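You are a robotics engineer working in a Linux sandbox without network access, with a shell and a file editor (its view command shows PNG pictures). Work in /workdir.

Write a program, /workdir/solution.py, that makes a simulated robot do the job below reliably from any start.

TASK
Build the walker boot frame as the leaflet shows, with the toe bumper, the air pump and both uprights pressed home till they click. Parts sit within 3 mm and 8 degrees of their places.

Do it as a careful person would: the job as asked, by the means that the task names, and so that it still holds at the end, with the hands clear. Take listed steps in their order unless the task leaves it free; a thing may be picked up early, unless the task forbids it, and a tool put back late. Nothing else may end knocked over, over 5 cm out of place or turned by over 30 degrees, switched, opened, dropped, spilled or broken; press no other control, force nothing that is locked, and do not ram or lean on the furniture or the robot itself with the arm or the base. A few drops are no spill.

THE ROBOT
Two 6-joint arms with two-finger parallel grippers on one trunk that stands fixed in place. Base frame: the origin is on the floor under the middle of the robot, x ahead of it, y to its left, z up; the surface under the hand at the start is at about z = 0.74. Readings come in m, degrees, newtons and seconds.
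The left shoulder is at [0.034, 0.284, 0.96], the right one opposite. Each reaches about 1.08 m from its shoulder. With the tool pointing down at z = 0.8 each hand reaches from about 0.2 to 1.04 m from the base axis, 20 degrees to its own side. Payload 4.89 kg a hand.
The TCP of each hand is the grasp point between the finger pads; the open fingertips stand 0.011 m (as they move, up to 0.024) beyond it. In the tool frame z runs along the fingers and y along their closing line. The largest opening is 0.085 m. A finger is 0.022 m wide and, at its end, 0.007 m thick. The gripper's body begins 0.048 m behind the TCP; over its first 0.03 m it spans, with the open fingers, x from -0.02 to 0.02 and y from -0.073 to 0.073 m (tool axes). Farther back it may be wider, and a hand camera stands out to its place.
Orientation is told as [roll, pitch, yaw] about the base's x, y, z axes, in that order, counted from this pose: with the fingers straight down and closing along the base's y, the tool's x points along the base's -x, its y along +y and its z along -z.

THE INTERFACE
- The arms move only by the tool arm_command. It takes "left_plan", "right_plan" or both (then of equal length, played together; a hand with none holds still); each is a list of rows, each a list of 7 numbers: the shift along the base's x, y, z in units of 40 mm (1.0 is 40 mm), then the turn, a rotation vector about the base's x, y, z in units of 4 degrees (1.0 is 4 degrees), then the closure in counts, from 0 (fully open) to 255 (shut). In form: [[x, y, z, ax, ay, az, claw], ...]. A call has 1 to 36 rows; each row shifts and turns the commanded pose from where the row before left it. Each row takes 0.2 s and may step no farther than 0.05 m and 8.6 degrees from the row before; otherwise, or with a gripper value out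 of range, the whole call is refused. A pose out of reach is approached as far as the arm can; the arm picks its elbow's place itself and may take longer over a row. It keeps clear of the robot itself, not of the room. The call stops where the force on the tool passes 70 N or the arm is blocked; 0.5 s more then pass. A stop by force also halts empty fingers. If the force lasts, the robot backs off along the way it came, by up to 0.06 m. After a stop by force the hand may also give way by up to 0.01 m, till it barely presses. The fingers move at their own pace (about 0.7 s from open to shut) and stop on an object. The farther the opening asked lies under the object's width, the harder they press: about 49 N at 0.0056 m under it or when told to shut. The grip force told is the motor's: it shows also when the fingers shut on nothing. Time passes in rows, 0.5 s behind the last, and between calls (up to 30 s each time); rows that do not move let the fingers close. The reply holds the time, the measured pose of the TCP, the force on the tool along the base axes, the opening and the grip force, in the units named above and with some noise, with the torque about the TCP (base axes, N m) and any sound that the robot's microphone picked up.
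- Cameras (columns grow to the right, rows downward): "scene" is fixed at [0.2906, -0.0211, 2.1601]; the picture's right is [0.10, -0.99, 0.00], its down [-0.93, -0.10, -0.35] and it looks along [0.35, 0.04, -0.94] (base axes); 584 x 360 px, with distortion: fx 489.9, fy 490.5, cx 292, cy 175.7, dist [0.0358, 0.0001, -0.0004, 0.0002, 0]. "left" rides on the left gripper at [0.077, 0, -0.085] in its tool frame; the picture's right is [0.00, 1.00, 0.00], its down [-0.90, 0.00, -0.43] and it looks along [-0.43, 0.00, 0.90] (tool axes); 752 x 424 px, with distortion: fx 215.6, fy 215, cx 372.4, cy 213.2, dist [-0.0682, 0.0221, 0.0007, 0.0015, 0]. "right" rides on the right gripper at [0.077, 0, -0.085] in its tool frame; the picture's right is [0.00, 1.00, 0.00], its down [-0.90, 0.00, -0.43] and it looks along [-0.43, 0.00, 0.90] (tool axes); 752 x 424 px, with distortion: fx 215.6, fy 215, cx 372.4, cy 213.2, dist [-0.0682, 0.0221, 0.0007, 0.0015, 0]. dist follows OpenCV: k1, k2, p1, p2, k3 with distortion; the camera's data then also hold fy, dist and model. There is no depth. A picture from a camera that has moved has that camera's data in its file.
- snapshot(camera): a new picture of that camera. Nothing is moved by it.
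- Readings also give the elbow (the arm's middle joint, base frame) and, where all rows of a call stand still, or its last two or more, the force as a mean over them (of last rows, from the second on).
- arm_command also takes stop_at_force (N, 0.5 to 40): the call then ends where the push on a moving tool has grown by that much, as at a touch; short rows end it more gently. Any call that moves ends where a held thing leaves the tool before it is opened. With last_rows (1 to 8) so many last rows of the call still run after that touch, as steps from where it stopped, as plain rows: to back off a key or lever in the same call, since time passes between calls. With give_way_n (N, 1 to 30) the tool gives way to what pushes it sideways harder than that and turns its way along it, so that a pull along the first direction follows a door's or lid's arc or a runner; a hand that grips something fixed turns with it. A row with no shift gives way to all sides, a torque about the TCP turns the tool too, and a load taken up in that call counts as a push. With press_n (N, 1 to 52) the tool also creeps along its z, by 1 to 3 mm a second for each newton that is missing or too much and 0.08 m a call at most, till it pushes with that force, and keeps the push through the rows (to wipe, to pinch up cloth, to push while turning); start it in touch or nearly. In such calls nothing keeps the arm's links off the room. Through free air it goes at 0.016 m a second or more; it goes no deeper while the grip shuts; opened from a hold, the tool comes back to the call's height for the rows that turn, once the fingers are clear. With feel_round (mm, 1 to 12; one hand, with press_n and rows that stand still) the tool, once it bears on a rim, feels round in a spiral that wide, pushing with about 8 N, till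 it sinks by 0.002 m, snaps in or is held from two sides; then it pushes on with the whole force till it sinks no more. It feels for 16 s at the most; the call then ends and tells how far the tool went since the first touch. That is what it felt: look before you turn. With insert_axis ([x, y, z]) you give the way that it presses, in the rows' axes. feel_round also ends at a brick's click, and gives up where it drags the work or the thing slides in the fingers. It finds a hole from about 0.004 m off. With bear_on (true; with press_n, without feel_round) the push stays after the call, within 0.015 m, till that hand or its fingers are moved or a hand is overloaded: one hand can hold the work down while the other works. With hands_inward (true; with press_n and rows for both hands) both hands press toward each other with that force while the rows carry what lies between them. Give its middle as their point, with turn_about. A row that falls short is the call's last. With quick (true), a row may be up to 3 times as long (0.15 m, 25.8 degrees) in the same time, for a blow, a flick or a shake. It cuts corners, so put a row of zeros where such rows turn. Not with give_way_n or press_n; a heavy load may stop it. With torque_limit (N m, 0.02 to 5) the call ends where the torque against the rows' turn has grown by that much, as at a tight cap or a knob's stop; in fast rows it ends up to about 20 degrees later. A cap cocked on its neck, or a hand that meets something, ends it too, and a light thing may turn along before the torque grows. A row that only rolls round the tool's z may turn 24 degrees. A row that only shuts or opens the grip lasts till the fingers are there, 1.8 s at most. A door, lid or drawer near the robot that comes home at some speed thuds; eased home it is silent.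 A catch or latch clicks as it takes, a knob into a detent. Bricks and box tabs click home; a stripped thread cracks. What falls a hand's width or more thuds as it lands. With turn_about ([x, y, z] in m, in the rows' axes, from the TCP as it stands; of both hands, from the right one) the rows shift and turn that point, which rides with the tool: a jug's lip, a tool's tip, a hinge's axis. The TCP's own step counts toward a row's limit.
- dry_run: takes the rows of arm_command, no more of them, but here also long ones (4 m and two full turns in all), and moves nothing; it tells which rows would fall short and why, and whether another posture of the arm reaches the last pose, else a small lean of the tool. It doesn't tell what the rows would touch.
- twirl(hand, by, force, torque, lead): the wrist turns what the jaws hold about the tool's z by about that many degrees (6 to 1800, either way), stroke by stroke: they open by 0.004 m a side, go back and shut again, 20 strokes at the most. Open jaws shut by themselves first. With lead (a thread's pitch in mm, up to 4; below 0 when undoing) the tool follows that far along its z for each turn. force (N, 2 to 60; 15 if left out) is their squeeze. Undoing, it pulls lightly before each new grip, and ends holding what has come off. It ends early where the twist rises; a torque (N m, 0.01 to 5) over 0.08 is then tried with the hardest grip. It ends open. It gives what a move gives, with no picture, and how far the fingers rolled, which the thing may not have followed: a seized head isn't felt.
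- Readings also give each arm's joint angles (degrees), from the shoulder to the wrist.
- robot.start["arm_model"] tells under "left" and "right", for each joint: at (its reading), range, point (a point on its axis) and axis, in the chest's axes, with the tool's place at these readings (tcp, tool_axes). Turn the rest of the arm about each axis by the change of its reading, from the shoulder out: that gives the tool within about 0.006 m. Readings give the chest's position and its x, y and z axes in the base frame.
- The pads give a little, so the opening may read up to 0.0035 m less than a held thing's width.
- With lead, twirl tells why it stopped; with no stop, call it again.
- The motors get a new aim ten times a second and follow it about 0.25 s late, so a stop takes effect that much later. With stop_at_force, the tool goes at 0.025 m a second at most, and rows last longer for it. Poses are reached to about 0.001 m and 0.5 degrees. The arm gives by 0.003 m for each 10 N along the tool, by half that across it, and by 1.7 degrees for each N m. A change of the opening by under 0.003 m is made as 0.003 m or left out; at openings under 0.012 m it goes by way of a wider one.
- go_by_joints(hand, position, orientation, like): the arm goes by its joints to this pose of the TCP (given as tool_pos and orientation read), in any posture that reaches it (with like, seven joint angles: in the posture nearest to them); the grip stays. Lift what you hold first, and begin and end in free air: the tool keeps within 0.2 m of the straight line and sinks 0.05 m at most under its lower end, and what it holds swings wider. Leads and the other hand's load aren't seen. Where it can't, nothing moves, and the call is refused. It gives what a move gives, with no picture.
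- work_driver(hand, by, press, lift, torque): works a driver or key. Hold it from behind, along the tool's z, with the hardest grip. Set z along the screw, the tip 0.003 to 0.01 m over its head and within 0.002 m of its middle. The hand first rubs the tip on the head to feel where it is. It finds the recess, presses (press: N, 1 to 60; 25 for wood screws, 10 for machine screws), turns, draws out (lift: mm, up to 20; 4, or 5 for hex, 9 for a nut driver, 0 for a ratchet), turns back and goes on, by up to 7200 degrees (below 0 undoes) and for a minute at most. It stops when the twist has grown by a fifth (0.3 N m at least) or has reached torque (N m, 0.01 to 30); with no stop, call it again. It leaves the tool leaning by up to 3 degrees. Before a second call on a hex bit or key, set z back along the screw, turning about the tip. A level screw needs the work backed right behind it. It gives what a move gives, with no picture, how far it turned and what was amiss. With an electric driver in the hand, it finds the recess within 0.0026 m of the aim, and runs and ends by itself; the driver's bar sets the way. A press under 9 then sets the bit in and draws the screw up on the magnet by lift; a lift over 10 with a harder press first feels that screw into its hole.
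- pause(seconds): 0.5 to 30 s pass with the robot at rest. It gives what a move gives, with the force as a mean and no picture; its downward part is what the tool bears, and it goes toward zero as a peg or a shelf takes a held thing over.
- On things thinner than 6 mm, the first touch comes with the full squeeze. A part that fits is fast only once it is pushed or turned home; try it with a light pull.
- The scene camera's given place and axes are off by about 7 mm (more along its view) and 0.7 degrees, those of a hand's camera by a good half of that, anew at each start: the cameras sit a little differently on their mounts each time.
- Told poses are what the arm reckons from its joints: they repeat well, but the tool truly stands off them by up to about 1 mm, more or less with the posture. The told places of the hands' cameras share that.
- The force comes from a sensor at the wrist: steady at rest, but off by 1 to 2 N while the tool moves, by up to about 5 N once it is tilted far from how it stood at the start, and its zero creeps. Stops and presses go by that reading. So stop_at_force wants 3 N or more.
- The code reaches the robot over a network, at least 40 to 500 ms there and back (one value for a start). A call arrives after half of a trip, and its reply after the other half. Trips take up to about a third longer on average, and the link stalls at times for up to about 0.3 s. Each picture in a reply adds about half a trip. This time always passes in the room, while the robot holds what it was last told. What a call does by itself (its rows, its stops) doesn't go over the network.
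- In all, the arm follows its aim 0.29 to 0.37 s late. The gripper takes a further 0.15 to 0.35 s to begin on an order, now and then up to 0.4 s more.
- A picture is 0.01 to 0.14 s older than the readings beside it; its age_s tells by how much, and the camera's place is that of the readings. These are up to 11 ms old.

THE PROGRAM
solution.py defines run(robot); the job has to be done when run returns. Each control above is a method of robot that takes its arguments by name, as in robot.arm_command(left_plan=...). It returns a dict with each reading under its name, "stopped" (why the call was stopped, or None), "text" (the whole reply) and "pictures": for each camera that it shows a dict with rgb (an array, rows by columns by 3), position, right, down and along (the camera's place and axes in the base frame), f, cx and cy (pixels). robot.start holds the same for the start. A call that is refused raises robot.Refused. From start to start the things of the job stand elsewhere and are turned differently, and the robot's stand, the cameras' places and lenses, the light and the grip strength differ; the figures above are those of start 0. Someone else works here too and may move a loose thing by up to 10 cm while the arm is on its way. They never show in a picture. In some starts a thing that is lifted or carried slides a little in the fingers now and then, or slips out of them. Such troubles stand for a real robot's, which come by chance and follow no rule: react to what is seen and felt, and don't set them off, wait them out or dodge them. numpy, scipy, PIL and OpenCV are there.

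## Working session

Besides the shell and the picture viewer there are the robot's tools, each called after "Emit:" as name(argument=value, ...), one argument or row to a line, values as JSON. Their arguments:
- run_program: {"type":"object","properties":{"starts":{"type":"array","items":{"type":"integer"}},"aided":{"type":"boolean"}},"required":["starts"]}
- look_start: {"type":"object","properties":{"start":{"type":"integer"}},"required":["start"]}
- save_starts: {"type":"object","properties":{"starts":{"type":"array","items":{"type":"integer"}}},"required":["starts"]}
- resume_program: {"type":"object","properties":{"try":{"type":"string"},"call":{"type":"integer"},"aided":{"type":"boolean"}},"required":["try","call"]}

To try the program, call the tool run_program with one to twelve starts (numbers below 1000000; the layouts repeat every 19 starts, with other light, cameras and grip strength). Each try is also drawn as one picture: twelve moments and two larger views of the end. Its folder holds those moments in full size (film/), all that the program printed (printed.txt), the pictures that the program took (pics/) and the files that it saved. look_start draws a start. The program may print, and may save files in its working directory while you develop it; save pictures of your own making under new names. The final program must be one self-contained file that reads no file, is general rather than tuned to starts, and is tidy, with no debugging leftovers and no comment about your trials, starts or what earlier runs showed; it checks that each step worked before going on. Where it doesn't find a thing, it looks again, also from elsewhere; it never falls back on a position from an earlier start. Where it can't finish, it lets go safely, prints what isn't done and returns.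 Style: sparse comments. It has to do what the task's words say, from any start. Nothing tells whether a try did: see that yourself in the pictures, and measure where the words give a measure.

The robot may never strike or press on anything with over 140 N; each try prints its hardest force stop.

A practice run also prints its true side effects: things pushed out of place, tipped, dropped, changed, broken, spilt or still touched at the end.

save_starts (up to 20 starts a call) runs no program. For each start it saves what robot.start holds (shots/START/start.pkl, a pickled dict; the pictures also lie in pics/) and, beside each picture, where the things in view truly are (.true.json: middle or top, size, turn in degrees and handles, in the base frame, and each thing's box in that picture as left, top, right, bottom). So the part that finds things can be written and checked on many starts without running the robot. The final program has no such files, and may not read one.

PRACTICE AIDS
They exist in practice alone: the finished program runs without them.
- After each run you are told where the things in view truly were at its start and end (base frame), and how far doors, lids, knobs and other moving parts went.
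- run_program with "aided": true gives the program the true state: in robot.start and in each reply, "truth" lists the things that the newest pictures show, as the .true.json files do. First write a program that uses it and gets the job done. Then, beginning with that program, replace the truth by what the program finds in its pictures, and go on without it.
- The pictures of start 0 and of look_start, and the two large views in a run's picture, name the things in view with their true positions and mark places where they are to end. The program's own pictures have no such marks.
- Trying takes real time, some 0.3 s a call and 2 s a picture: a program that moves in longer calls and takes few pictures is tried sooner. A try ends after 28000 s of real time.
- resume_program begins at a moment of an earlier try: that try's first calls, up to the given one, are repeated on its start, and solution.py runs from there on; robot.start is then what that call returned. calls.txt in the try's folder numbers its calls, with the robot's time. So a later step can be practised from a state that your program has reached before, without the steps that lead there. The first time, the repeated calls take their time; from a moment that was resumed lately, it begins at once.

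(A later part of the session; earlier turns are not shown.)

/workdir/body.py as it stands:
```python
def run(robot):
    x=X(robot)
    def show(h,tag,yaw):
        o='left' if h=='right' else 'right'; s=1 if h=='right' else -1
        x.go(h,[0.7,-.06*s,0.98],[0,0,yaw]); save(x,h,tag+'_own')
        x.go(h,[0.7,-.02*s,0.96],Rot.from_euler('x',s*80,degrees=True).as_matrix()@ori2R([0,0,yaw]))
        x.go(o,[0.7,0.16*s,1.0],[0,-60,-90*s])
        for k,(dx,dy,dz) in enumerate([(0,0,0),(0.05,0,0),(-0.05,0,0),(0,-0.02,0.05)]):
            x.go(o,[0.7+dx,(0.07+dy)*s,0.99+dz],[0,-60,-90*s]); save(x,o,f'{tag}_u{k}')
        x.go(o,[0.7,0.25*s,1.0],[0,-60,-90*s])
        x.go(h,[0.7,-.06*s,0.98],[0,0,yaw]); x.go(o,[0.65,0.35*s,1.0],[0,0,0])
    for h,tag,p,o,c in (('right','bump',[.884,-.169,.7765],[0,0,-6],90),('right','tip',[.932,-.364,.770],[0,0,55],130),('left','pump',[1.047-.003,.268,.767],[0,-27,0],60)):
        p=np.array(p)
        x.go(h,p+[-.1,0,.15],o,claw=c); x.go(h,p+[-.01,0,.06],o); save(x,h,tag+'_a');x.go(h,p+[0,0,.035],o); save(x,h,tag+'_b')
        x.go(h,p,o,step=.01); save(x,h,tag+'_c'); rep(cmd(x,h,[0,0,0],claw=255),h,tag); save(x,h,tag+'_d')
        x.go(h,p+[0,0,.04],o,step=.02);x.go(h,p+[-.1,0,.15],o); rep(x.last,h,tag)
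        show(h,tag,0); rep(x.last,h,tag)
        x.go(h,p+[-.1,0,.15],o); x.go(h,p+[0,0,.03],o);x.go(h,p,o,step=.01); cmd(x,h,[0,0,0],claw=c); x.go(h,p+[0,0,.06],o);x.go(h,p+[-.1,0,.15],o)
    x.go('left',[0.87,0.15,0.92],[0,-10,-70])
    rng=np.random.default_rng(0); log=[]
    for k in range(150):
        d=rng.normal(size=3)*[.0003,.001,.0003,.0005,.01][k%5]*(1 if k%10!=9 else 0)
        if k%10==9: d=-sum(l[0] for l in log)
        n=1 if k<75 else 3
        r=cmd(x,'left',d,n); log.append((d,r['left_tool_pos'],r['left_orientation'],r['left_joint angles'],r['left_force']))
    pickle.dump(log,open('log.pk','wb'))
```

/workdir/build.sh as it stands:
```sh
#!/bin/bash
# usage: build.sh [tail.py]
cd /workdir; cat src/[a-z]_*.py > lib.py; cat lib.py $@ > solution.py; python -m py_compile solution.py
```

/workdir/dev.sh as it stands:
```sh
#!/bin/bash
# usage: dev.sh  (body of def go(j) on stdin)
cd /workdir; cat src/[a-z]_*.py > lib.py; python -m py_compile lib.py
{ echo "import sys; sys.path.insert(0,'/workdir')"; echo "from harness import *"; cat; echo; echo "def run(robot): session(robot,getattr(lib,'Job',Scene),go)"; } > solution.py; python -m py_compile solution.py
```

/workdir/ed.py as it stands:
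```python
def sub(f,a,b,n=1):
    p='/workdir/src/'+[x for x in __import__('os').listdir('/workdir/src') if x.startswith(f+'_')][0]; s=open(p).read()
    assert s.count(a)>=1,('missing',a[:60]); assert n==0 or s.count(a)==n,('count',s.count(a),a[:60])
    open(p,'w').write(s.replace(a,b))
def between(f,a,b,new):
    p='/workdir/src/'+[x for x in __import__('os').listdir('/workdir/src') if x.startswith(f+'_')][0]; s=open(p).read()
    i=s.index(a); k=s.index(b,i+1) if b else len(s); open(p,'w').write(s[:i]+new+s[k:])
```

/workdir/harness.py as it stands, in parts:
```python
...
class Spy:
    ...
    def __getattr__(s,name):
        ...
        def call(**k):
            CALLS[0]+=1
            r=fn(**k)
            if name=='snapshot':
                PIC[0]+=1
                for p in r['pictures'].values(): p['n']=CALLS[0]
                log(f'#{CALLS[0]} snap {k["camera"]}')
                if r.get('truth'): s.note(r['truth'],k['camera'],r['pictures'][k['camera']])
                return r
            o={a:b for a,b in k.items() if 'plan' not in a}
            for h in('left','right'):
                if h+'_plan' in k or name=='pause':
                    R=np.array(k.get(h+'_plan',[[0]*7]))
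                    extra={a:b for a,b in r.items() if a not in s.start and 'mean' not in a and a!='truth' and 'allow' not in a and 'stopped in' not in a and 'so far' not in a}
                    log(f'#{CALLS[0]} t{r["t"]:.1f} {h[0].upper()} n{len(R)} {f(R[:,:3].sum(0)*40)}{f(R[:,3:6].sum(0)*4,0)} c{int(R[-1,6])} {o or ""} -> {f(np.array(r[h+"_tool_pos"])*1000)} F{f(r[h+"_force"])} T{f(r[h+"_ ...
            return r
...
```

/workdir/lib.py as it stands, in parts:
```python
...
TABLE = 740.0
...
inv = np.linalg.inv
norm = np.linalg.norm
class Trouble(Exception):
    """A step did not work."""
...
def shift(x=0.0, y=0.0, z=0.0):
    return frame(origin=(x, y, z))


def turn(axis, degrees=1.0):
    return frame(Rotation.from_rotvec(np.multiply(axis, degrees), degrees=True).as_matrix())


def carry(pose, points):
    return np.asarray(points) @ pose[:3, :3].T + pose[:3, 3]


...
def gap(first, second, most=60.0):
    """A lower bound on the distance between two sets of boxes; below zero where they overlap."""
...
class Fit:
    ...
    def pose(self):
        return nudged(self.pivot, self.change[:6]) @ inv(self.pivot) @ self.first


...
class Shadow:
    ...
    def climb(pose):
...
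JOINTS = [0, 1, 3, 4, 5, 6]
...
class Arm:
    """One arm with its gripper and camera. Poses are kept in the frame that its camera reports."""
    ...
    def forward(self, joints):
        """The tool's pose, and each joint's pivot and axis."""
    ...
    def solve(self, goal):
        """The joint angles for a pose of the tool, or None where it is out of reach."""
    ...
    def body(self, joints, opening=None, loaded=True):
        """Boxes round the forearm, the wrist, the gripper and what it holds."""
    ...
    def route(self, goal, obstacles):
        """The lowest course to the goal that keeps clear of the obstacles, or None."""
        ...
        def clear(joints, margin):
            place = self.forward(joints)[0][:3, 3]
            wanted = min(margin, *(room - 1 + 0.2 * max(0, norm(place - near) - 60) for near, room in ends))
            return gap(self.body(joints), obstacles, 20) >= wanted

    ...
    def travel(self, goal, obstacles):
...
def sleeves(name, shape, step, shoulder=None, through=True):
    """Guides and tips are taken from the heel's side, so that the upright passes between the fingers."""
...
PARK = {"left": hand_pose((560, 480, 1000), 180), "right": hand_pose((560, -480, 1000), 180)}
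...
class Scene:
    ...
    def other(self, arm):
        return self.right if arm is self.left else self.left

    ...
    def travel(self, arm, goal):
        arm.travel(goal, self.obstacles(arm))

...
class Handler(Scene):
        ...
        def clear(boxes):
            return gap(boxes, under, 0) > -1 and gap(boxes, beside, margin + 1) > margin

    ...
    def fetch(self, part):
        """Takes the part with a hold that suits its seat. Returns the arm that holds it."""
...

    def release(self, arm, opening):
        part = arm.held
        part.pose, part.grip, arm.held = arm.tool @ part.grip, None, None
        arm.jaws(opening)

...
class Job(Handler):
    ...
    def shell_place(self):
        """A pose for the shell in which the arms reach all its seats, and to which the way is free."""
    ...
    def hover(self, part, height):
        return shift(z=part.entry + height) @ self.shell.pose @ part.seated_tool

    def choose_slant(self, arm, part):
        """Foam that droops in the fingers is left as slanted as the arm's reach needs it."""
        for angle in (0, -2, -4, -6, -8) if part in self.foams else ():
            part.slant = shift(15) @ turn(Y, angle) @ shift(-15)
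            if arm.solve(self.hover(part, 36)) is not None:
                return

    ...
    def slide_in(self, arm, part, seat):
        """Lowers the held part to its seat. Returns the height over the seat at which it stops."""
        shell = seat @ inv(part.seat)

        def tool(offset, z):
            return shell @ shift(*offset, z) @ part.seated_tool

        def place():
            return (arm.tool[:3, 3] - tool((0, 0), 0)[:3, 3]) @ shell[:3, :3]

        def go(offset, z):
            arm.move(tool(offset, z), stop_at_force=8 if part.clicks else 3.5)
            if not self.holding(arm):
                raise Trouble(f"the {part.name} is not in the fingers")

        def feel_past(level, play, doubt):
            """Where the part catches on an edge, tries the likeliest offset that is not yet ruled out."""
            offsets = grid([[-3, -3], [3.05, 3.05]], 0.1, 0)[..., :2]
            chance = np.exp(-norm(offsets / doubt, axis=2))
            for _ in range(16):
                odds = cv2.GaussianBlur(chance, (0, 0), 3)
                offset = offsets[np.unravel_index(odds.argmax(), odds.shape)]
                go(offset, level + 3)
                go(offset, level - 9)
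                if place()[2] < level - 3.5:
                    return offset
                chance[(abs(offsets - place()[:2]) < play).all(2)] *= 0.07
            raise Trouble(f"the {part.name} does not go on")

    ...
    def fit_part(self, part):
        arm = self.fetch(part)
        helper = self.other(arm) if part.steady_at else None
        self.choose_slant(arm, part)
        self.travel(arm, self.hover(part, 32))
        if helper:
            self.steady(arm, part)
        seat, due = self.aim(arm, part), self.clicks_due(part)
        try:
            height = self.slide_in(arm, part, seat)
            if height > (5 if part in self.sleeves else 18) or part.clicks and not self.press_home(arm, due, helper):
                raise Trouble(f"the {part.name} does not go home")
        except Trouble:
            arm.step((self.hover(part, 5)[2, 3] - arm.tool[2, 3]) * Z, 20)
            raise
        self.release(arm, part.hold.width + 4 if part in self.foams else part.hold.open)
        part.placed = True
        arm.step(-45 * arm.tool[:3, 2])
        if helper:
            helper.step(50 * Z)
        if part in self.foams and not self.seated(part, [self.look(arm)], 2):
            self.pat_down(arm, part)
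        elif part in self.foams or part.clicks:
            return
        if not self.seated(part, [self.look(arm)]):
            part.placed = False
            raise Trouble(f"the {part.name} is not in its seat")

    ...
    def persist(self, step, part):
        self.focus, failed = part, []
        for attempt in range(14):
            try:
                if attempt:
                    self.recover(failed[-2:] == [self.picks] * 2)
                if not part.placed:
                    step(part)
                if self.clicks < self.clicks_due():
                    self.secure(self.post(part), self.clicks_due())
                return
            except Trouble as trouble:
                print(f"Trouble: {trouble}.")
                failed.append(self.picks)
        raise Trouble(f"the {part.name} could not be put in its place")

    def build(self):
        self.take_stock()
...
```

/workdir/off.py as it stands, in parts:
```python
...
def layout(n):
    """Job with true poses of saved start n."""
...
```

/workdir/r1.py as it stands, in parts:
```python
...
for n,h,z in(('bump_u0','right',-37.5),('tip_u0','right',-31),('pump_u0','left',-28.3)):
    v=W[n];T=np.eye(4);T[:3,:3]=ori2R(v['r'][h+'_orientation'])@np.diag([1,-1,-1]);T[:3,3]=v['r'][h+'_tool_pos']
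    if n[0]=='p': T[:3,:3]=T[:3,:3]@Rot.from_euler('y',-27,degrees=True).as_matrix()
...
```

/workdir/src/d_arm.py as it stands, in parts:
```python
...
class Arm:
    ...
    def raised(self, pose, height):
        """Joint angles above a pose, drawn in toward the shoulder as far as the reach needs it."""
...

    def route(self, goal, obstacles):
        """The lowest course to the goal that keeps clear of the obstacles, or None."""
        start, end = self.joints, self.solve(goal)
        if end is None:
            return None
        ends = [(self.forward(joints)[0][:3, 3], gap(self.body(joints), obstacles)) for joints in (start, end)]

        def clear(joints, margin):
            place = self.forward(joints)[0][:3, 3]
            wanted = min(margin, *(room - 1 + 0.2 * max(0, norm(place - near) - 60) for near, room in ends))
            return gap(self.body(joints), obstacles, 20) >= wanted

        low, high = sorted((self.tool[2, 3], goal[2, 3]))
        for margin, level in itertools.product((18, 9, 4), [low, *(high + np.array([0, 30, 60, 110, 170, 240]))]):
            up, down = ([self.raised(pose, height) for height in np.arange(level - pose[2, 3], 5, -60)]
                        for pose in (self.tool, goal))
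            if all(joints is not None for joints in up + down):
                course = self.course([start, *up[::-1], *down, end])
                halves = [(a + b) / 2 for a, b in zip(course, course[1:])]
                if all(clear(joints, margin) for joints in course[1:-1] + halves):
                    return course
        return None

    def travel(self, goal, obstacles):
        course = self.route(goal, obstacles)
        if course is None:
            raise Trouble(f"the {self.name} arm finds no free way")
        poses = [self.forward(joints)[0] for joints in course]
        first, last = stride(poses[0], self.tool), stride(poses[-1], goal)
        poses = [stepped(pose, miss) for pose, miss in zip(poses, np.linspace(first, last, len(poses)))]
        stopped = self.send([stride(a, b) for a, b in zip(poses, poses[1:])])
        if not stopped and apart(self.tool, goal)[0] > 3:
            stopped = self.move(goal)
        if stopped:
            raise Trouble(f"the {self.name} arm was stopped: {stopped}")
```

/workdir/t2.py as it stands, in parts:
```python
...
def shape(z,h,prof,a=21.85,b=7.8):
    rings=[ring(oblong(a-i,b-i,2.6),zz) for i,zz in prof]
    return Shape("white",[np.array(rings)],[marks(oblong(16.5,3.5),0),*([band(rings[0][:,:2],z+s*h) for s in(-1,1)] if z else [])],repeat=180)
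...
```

```bash
cd /workdir && cp -r src src_v3 && cat > /tmp/e1.py <<'EOF'
from ed import *
sub('h', '''                go(offset, level - 9)
                if place()[2] < level - 3.5:''', '''                go(offset, level - depth - 5.5)
                if place()[2] < level - depth:''')
sub('h', '''        shell = seat @ inv(part.seat)

        def tool(''', '''        shell, depth = seat @ inv(part.seat), 6 if part in self.sleeves else 3.5

        def tool(''')
sub('h', '''        self.travel(arm, self.hover(part, 32))
        if helper:''', '''        self.bring(arm, self.hover(part, 32))
        if helper:''')
sub('h', '''                failed.append(self.picks)
''', '''                failed.append(self.picks)
                if failed[-5:] == [self.picks] * 5:
                    break
''')
sub('g', '''    def release(self, arm, opening):''', '''    def bring(self, arm, goal):
        """Carries a part low over the table and lifts it only near its goal, so that it cannot fall far or off."""
        part, start, obstacles = arm.held, arm.tool[:3, 3], self.obstacles(arm)
        height = carry(goal @ part.grip, part.shape.points)[:, 2].min() - TABLE - 45
        stages = [shift(*carry(turn(Z, angle), distance * X) - height * Z) @ goal
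                  for distance in range(60, 200, 25) for angle in range(0, 360, 20) if height > 120]

        def detour(stage):
            place = stage[:3, 3]
            return norm((place - goal[:3, 3])[:2]) + 0.3 * norm(place - start) + 2 * max(0, 780 - place[0])

        for stage in sorted(stages, key=detour):
            column = [arm.solve(shift(z=z) @ stage) for z in np.linspace(0, height, 4)]
            if all(joints is not None and gap(arm.body(joints), obstacles, 20) > 15 for joints in column):
                course = arm.route(stage, obstacles)
                if course and max(arm.forward(joints)[0][2, 3] for joints in course) < goal[2, 3] - 80:
                    arm.travel(stage, obstacles)
                    break
        arm.travel(goal, obstacles)

    def release(self, arm, opening):''')
EOF
python /tmp/e1.py && ./build.sh && cat off.py && cat p2.py | head -60; ls ckpt | wc -l
```

```text
"""Offline Job from a checkpoint."""
import pickle,glob,os,numpy as np,lib
from lib import *
np.set_printoptions(precision=1,suppress=True,linewidth=200)
def load(fn=None,t=None):
    if isinstance(fn,dict): S=fn
    else:
        fs=sorted(glob.glob('/workdir/ckpt/*.pkl'),key=os.path.getmtime)
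        if t is not None: fs=[f for f in fs if abs(float(f[14:].split('_')[0])-t)<1]
        S=pickle.load(open(fn or fs[-1],'rb'))
    class R: start=S['start']
    j=Job(R); j.reply=S.get('reply',j.reply)
    for p,d in zip(j.parts,S['parts']): vars(p).update(d)
    for a,d in zip(j.arms,S['arms']):
        a.lens.errors,a.lens.tints,a.bias,a.claw=d['errors'],d['tints'],d['bias'],d['claw']; a.held=j.parts[d['held']] if d['held'] is not None else None
    vars(j).update(S['rest'])
    for p in j.parts:
        if p.home is None and p.pose is not None: p.home=p.settled()
    return j
import json
def layout(n):
    """Job with true poses of saved start n."""
    class R: start=pickle.load(open(f'/workdir/shots/{n}/start.pkl','rb'))
    j=Job(R); j.surveyed=True; T={}
    for f in glob.glob(f'/workdir/shots/{n}/pics/*.true.json'):
        d=json.load(open(f)); d=d if isinstance(d,list) else d.get('things') or list(d.values())[0]
        for t in d: T[t['name'],tuple(np.round(t['centre'],3))]=t
    for t in T.values():
        k=[k for k in('shell','insole','green','yellow','red','tip','upright','wide','narrow','bumper','pump','board','leaflet') if k in t['name']]
        if not k: continue
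        k=k[0]; c=np.array(t['centre'])*1000
        p=[p for p in j.parts if k in p.name and p.pose is None]
        if not p: continue
        p=p[0]; s=p.shape
        if k=='upright': p.pose=shift(*c)@turn(Z,t['yaw']+90)@shift(-107.5)
        elif k=='leaflet': p.pose=shift(c[0],c[1],740)@turn(Z,t['yaw'])@shift(0,-84)
        else: p.pose=shift(c[0],c[1],758 if k=='insole' else 740)@turn(Z,t['yaw'])@shift(-s.middle[0]*(k in('insole','green','yellow','red')))
        p.home=p.pose
    if j.board.pose[:3,0]@(j.insole.middle-j.board.middle)<0: j.board.pose=j.board.pose@turn(Z,180)
    return j
"""offline plan of the whole build for saved layouts"""
import off,time,sys
from lib import *
def fake(j):
    log=[]
    def pick(arm,part,hold,pose):
        T=pose@hold.tool; log.append(f"{arm.name[0]}{'xyz'[abs(hold.tool[:3,1]).argmax()]}{np.degrees(np.arccos(min(1,-T[2,2]))):.0f}r{hold.rank}"); part.pose=pose; j.cur=part
    def put(arm,place): j.cur.pose=j.cur.rest=place; m=j.cur.middle; log.append(f'>({m[0]:.0f},{m[1]:.0f},{m[2]:.0f})')
    j.pick,j.put_down=pick,put; return log
if __name__=='__main__':
  for n in map(int,sys.argv[1:]):
    t=time.time(); j=off.layout(n); log=fake(j)
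    try:
        j.shell.pose=j.shell_place(); log.append(str(j.shell.pose[:2,3].round())+'%.0f'%heading(j.shell.pose[:3,0]))
        for p in j.steps: log.append('|'); j.fetch(p); p.placed=True
    except Trouble as e: log.append('!!'+str(e))
    print(n,''.join(log),'%.0fs'%(time.time()-t))
265
```

```bash
cd /workdir && cat > p4.py <<'EOF'
"""offline test of bring"""
import off,time,sys,lib
from lib import *
def setarm(arm,T,w=None):
    r=arm.rig.reply=dict(arm.rig.reply); q=arm.solve(T); J=np.zeros(7); J[JOINTS]=q; arm.bias=np.zeros(6)
    r[arm.name+'_joint angles']=J; r[arm.name+'_tool_pos']=T[:3,3]/1000
    r[arm.name+'_orientation']=Rotation.from_matrix(T[:3,:3]*[-1,1,-1]).as_euler('xyz',degrees=True)
    if w is not None: r[arm.name+'_grip_width']=w/1000
def travel(arm,goal,obstacles):
    c=arm.route(goal,obstacles)
    if c is None: raise Trouble('no way')
    P=np.array([arm.forward(q)[0][:3,3] for q in c]); hi=P[:,2]>900
    log.append(f'->({goal[0,3]:.0f},{goal[1,3]:.0f},{goal[2,3]:.0f}) n{len(c)} hi{hi.sum()} zmax{P[:,2].max():.0f}'+(f' xmin{P[hi,0].min():.0f}' if hi.any() else '')); setarm(arm,goal)
lib.Arm.travel=travel
for n in map(int,sys.argv[1:]):
    j=off.layout(n); log=[]
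    for a in j.arms: setarm(a,PARK[a.name])
    def pick(arm,part,hold,pose):
        setarm(j.other(arm),PARK[j.other(arm).name]); setarm(arm,shift(z=25)@pose@hold.tool,hold.width); part.pose=pose; part.grip,part.hold,arm.held=inv(hold.tool),hold,part
    def put(arm,place): p=arm.held; p.pose=p.rest=place; p.grip=arm.held=None
    j.pick,j.put_down=pick,put
    j.shell.pose=j.shell_place()
    for p in j.steps:
        a=j.fetch(p); log.clear(); s=a.tool[:3,3]; t=time.process_time(); j.choose_slant(a,p); j.bring(a,j.hover(p,32)); p.placed=True; p.grip=a.held=None
        if p in j.sleeves+j.uprights: print(n,p.name,a.name[0],s.round(),*log,'%.1fs'%(time.process_time()-t))
EOF
python p4.py 0 5
```

```text
0 far upright l [695. 214. 799.] ->(932,136,998) n28 hi24 zmax1028 xmin695 0.0s
0 near upright l [771. 212. 799.] ->(813,111,998) n28 hi24 zmax1028 xmin771 0.1s
0 far wide guide l [ 690. -324.  794.] ->(940,161,1061) n24 hi20 zmax1061 xmin661 2.1s
0 near wide guide l [ 741. -310.  794.] ->(793,-22,814) n12 hi0 zmax845 ->(821,135,1061) n15 hi11 zmax1061 xmin793 1.0s
0 far narrow guide l [ 788. -297.  793.] ->(941,156,1061) n23 hi19 zmax1061 xmin767 2.6s
0 near narrow guide l [730.  34. 801.] ->(790,-52,813) n37 hi8 zmax923 xmin730 ->(822,131,1061) n15 hi11 zmax1061 xmin790 1.4s
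0 far tip l [730.  34. 801.] ->(941,156,1061) n43 hi39 zmax1121 xmin691 3.3s
0 near tip l [730.  34. 801.] ->(790,-52,813) n37 hi8 zmax923 xmin730 ->(822,131,1061) n15 hi11 zmax1061 xmin790 1.2s
5 far upright l [678. 193. 799.] ->(932,136,998) n27 hi23 zmax1028 xmin678 0.0s
5 near upright l [754. 190. 799.] ->(813,111,998) n27 hi23 zmax1028 xmin754 0.1s
5 far wide guide l [ 676. -286.  793.] ->(941,156,1061) n24 hi20 zmax1061 xmin676 1.9s
5 near wide guide l [ 758. -292.  793.] ->(790,-52,813) n17 hi8 zmax926 xmin758 ->(822,131,1061) n15 hi11 zmax1061 xmin790 0.4s
5 far narrow guide l [710.  48. 801.] ->(767,219,813) n14 hi6 zmax923 xmin710 ->(941,156,1061) n16 hi12 zmax1072 xmin767 1.3s
5 near narrow guide l [710.  48. 801.] ->(765,151,813) n12 hi4 zmax923 xmin710 ->(822,131,1061) n12 hi8 zmax1062 xmin765 0.6s
5 far tip l [710.  48. 801.] ->(941,156,1061) n18 hi14 zmax1071 xmin710 1.8s
5 near tip l [710.  48. 801.] ->(738,201,813) n6 hi0 zmax813 ->(822,131,1061) n13 hi9 zmax1063 xmin738 0.9s
```

```bash
cd /workdir && cp src_v3/g_handling.py src/g_handling.py && cat > /tmp/e1.py <<'EOF'
from ed import *
sub('h', '''        self.bring(arm, self.hover(part, 32))''', '''        self.travel(arm, self.hover(part, 32))''')
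between('d', '''        low, high = sorted((self.tool[2, 3], goal[2, 3]))''', '''    def travel(self, goal''', '''        ways = [self.course(stations) for stations in self.ways(goal, start, end)]
        for margin, course in itertools.product((18, 9, 4), ways):
            halves = [(a + b) / 2 for a, b in zip(course, course[1:])]
            if all(clear(joints, margin) for joints in course[1:-1] + halves):
                return course
        return None

''')
sub('d', '''    def route(self, goal, obstacles):''', '''    def ways(self, goal, start, end):
        """Stations on the way to the goal, the lowest first. A load is lifted late, so that it cannot fall far."""
        low, high = sorted((self.tool[2, 3], goal[2, 3]))
        stages = []
        for share in (0.8, 0.65, 0.5, 0.35, 0.2) if self.held and goal[2, 3] > low + 150 else ():
            stage = self.forward(start + share * (end - start))[0]
            stage[2, 3] = low + 25
            stages.append((stage, [start, self.solve(stage)]))
        for level, (stage, lead) in itertools.product([low, *(high + np.array([0, 30, 60, 110, 170, 240]))],
                                                      [*stages, (self.tool, [start])]):
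            up, down = ([self.raised(pose, height) for height in np.arange(level - pose[2, 3], 5, -60)]
                        for pose in (stage, goal))
            if all(joints is not None for joints in lead + up + down):
                yield [*lead, *up[::-1], *down, end]

    def route(self, goal, obstacles):''')
EOF
python /tmp/e1.py && cat ed.py && sed -n '/def route/,/def travel/p' src/d_arm.py
```

```text
def sub(f,a,b,n=1):
    p='/workdir/src/'+[x for x in __import__('os').listdir('/workdir/src') if x.startswith(f+'_')][0]; s=open(p).read()
    assert s.count(a)>=1,('missing',a[:60]); assert n==0 or s.count(a)==n,('count',s.count(a),a[:60])
    open(p,'w').write(s.replace(a,b))
def between(f,a,b,new):
    p='/workdir/src/'+[x for x in __import__('os').listdir('/workdir/src') if x.startswith(f+'_')][0]; s=open(p).read()
    i=s.index(a); k=s.index(b,i+1) if b else len(s); open(p,'w').write(s[:i]+new+s[k:])
    def route(self, goal, obstacles):
        """The lowest course to the goal that keeps clear of the obstacles, or None."""
        start, end = self.joints, self.solve(goal)
        if end is None:
            return None
        ends = [(self.forward(joints)[0][:3, 3], gap(self.body(joints), obstacles)) for joints in (start, end)]

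        def clear(joints, margin):
            place = self.forward(joints)[0][:3, 3]
            wanted = min(margin, *(room - 1 + 0.2 * max(0, norm(place - near) - 60) for near, room in ends))
            return gap(self.body(joints), obstacles, 20) >= wanted

        ways = [self.course(stations) for stations in self.ways(goal, start, end)]
        for margin, course in itertools.product((18, 9, 4), ways):
            halves = [(a + b) / 2 for a, b in zip(course, course[1:])]
            if all(clear(joints, margin) for joints in course[1:-1] + halves):
                return course
        return None

    def travel(self, goal, obstacles):
```

```bash
cd /workdir && cat > /tmp/e1.py <<'EOF'
from ed import *
between('d', '''        ways = [self.course(stations)''', '''    def travel(self, goal''', '''        for margin in (18, 9, 4):
            for course in map(self.course, self.ways(goal, start, end)):
                halves = [(a + b) / 2 for a, b in zip(course, course[1:])]
                if all(clear(joints, margin) for joints in course[1:-1] + halves):
                    return course
        return None

''')
EOF
python /tmp/e1.py && ./build.sh && sed -i 's/j.bring(a,/j.travel(a,/' p4.py && python p4.py 0 5 9
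```

```text
0 far upright l [695. 214. 799.] ->(932,136,998) n28 hi24 zmax1028 xmin695 0.2s
0 near upright l [771. 212. 799.] ->(813,111,998) n28 hi24 zmax1028 xmin771 0.2s
0 far wide guide l [ 690. -324.  794.] ->(940,161,1061) n24 hi20 zmax1061 xmin661 0.2s
0 near wide guide l [ 741. -310.  794.] ->(821,135,1061) n22 hi18 zmax1067 xmin710 0.1s
0 far narrow guide l [ 788. -297.  793.] ->(941,156,1061) n23 hi19 zmax1061 xmin767 0.1s
0 near narrow guide l [730.  34. 801.] ->(822,131,1061) n39 hi31 zmax1091 xmin717 0.2s
0 far tip l [730.  34. 801.] ->(941,156,1061) n43 hi39 zmax1121 xmin691 0.7s
0 near tip l [730.  34. 801.] ->(822,131,1061) n39 hi31 zmax1091 xmin717 0.2s
5 far upright l [678. 193. 799.] ->(932,136,998) n27 hi23 zmax1028 xmin678 0.1s
5 near upright l [754. 190. 799.] ->(813,111,998) n27 hi20 zmax1028 xmin763 0.2s
5 far wide guide l [ 676. -286.  793.] ->(941,156,1061) n24 hi20 zmax1061 xmin676 0.1s
5 near wide guide l [ 758. -292.  793.] ->(822,131,1061) n22 hi18 zmax1066 xmin737 0.1s
5 far narrow guide l [710.  48. 801.] ->(941,156,1061) n18 hi14 zmax1071 xmin710 0.1s
5 near narrow guide l [710.  48. 801.] ->(822,131,1061) n14 hi10 zmax1062 xmin710 0.1s
5 far tip l [710.  48. 801.] ->(941,156,1061) n18 hi14 zmax1071 xmin710 0.1s
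5 near tip l [710.  48. 801.] ->(822,131,1061) n14 hi10 zmax1062 xmin710 0.1s
9 far upright l [672. 201. 799.] ->(932,136,998) n28 hi24 zmax1028 xmin672 0.1s
9 near upright l [748. 203. 799.] ->(813,111,998) n27 hi20 zmax1028 xmin759 0.2s
9 far wide guide l [ 660. -285.  793.] ->(941,156,1061) n23 hi17 zmax1061 xmin747 0.1s
9 near wide guide l [714.  59. 801.] ->(822,131,1061) n14 hi10 zmax1062 xmin714 0.1s
9 far narrow guide l [ 806. -308.  792.] ->(939,165,1060) n23 hi19 zmax1060 xmin784 0.1s
9 near narrow guide l [714.  59. 801.] ->(822,131,1061) n14 hi10 zmax1062 xmin714 0.1s
9 far tip l [708.  24. 801.] ->(941,156,1061) n36 hi28 zmax1091 xmin754 0.2s
9 near tip l [714.  59. 801.] ->(822,131,1061) n14 hi10 zmax1062 xmin714 0.6s
```

```bash
cd /workdir && cat > /tmp/dbg.py <<'EOF'
import sys; sys.path.insert(0,'/workdir'); sys.argv=['x']
from p4 import *
import p4
def travel(arm,goal,obstacles):
    if arm.held in arm.rig.sleeves[:2]:
        start,end=arm.joints,arm.solve(goal); print(arm.held.name,start.round(),end.round())
        for share in (0.8,.65,.5,.35,.2):
            st=arm.forward(start+share*(end-start))[0]; st[2,3]=arm.tool[2,3]+25; q=arm.solve(st)
            if q is None: print(share,None); continue
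            B=arm.body(q); g=[gap(b[None],obstacles,99) for b in B]
            c=arm.course([start,q])
            print(share,st[:3,3].round(),'gap %.0f box %d'%(min(g),np.argmin(g)),[round(gap(arm.body(k),obstacles,99)) for k in c],[round(gap(arm.body(arm.raised(st,h)),obstacles,99)) for h in (60,120,180,240)])
    setarm(arm,goal)
lib.Arm.travel=travel
src=open('/workdir/p4.py').read(); src=src[src.index('for n in map'):].replace('map(int,sys.argv[1:])','[0]').replace('if p in j.sleeves+j.uprights','if 0')
exec(src)
EOF
python /tmp/dbg.py
```

```text
far wide guide [ 34.  79.  21. 110.  57. -71.] [ -1.  60.  20.  87.  57. -76.]
0.8 [922.  55. 819.] gap -37 box 2 [22, 3, 1, 3, -16, -26, -23, -16, -15, -28, -51, -21, -37] [-35, -7, 23, 43]
0.65 [898. -23. 819.] gap -52 box 2 [22, 4, 2, 5, -15, -28, -24, -20, -17, -22, -52] [-9, 21, 21, 78]
0.5 [ 864. -100.  819.] gap -20 box 1 [22, 5, 3, 6, -11, -29, -26, -24, -20] [12, 52, 53, 99]
0.35 [ 822. -173.  819.] gap -27 box 0 [22, 6, 5, 10, -3, -25, -27] [12, 74, 99, 99]
0.2 [ 771. -242.  819.] gap 14 box 1 [22, 6, 14, 14] [20, 74, 99, 99]
near wide guide [ 32.  80.  21. 120.  61. -55.] [  1.  36.  62. 107.  57. -74.]
0.8 [841.  50. 819.] gap -43 box 2 [21, 2, 2, 0, -15, -5, 4, 8, -5, -33, -45, -43] [-41, -14, 19, 34]
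0.65 [845. -18. 819.] gap -29 box 14 [21, 2, 3, 0, -15, -5, 4, 9, -2, -29] [-31, -29, 18, 78]
0.5 [839. -87. 819.] gap 14 box 12 [21, 3, 4, 0, -15, -5, 5, 14] [23, 40, 52, 99]
0.35 [ 822. -157.  819.] gap -5 box 0 [21, 5, 7, 0, -14, -5] [9, 61, 99, 99]
0.2 [ 794. -225.  819.] gap 1 box 1 [21, 8, 14, 1] [8, 62, 99, 99]
```

```bash
cd /workdir && cat > /tmp/e1.py <<'EOF'
from ed import *
between('d', '''    def ways(self, goal, start, end):''', '''    def route(self''', '''    def climb(self, start, end, obstacles):
        """Stations at which a load is lifted only as the things on its way need it, so that it cannot fall far."""
        poses = np.array([self.forward(joints)[0] for joints in np.linspace(start, end, 9)])
        poses[:, 2, 3] = poses[0, 2, 3]
        height = 15
        for pair in zip(poses, poses[1:]):
            for height in range(height, 400, 20):
                above = [self.raised(pose, height) for pose in pair]
                if all(joints is not None and gap(self.body(joints), obstacles, 30) > 23 for joints in above):
                    break
            yield above[0]

    def ways(self, goal, start, end, obstacles):
        """The stations of several ways to the goal, the lowest first."""
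        low, high = sorted((self.tool[2, 3], goal[2, 3]))
        if self.held and goal[2, 3] > low + 100:
            yield [start, *self.climb(start, end, obstacles), end]
        for level in [low, *(high + np.array([0, 30, 60, 110, 170, 240]))]:
            up, down = ([self.raised(pose, height) for height in np.arange(level - pose[2, 3], 5, -60)]
                        for pose in (self.tool, goal))
            yield [start, *up[::-1], *down, end]

''')
between('d', '''        for margin in (18, 9, 4):''', '''    def travel(self, goal''', '''        for margin in (18, 9, 4):
            for stations in self.ways(goal, start, end, obstacles):
                if all(joints is not None for joints in stations):
                    course = self.course(stations)
                    halves = [(a + b) / 2 for a, b in zip(course, course[1:])]
                    if all(clear(joints, margin) for joints in course[1:-1] + halves):
                        return course
        return None

''')
EOF
python /tmp/e1.py && ./build.sh && sed -i "s/; setarm(arm,goal)/; log.append(' '.join('%.0f'%(z-790) for z in P[::2,2])); setarm(arm,goal)/" p4.py && python p4.py 0 5 9
```

```text
0 far upright l [695. 214. 799.] ->(932,136,998) n21 hi14 zmax998 xmin759 9 36 64 103 136 164 204 204 204 204 208 0.1s
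0 near upright l [771. 212. 799.] ->(813,111,998) n22 hi12 zmax998 xmin786 9 84 97 103 104 117 133 173 203 203 206 0.1s
0 far wide guide l [ 690. -324.  794.] ->(940,161,1061) n20 hi14 zmax1069 xmin789 4 59 99 119 119 139 193 239 269 275 0.1s
0 near wide guide l [ 741. -310.  794.] ->(821,135,1061) n21 hi17 zmax1069 xmin776 4 66 119 119 119 186 219 239 279 279 271 0.1s
0 far narrow guide l [ 788. -297.  793.] ->(941,156,1061) n22 hi19 zmax1068 xmin788 3 81 158 158 158 158 198 228 258 278 275 0.1s
0 near narrow guide l [730.  34. 801.] ->(822,131,1061) n34 hi27 zmax1076 xmin745 11 36 56 91 141 191 241 271 281 286 286 286 286 286 286 282 274 0.1s
0 far tip l [730.  34. 801.] ->(941,156,1061) n34 hi29 zmax1076 xmin748 11 66 106 156 216 256 276 286 286 286 286 286 286 286 286 282 274 0.2s
0 near tip l [730.  34. 801.] ->(822,131,1061) n34 hi29 zmax1076 xmin738 11 51 101 136 156 166 166 191 241 271 281 286 286 286 286 282 274 0.1s
5 far upright l [678. 193. 799.] ->(932,136,998) n21 hi13 zmax998 xmin760 9 50 64 90 123 164 204 204 204 204 208 0.1s
5 near upright l [754. 190. 799.] ->(813,111,998) n21 hi10 zmax998 xmin784 9 57 84 83 90 104 144 184 204 204 208 0.1s
5 far wide guide l [ 676. -286.  793.] ->(941,156,1061) n20 hi15 zmax1068 xmin765 3 58 98 138 138 191 228 258 278 275 0.1s
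5 near wide guide l [ 758. -292.  793.] ->(822,131,1061) n22 hi18 zmax1069 xmin758 3 71 138 138 138 158 212 238 259 279 275 0.1s
5 far narrow guide l [710.  48. 801.] ->(941,156,1061) n17 hi14 zmax1061 xmin710 11 81 153 226 246 266 266 266 271 0.1s
5 near narrow guide l [710.  48. 801.] ->(822,131,1061) n14 hi11 zmax1061 xmin710 11 88 159 226 246 266 266 0.1s
5 far tip l [710.  48. 801.] ->(941,156,1061) n18 hi14 zmax1071 xmin710 11 61 121 181 241 275 280 280 275 0.1s
5 near tip l [710.  48. 801.] ->(822,131,1061) n15 hi12 zmax1061 xmin710 11 78 146 199 246 266 266 271 0.1s
9 far upright l [672. 201. 799.] ->(932,136,998) n22 hi14 zmax998 xmin757 9 50 64 89 123 164 190 203 203 204 206 0.1s
9 near upright l [748. 203. 799.] ->(813,111,998) n22 hi11 zmax998 xmin780 9 37 64 77 90 104 130 163 193 203 206 0.1s
9 far wide guide l [ 660. -285.  793.] ->(941,156,1061) n22 hi15 zmax1068 xmin767 3 38 78 105 128 163 213 238 258 278 275 0.1s
9 near wide guide l [714.  59. 801.] ->(822,131,1061) n15 hi11 zmax1061 xmin722 11 74 135 195 246 266 266 271 0.1s
9 far narrow guide l [ 806. -308.  792.] ->(939,165,1060) n23 hi19 zmax1067 xmin806 2 72 142 177 177 177 198 237 237 277 277 270 0.1s
9 near narrow guide l [714.  59. 801.] ->(822,131,1061) n15 hi11 zmax1061 xmin722 11 74 135 195 246 266 266 271 0.1s
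9 far tip l [708.  24. 801.] ->(941,156,1061) n32 hi25 zmax1076 xmin764 11 26 26 92 161 231 272 286 286 285 286 286 286 286 282 274 0.1s
9 near tip l [714.  59. 801.] ->(822,131,1061) n14 hi11 zmax1061 xmin714 11 88 166 226 266 266 266 0.2s
```

```bash
cd /workdir && ./dev.sh < full.txt
```

```text
(no output)
```

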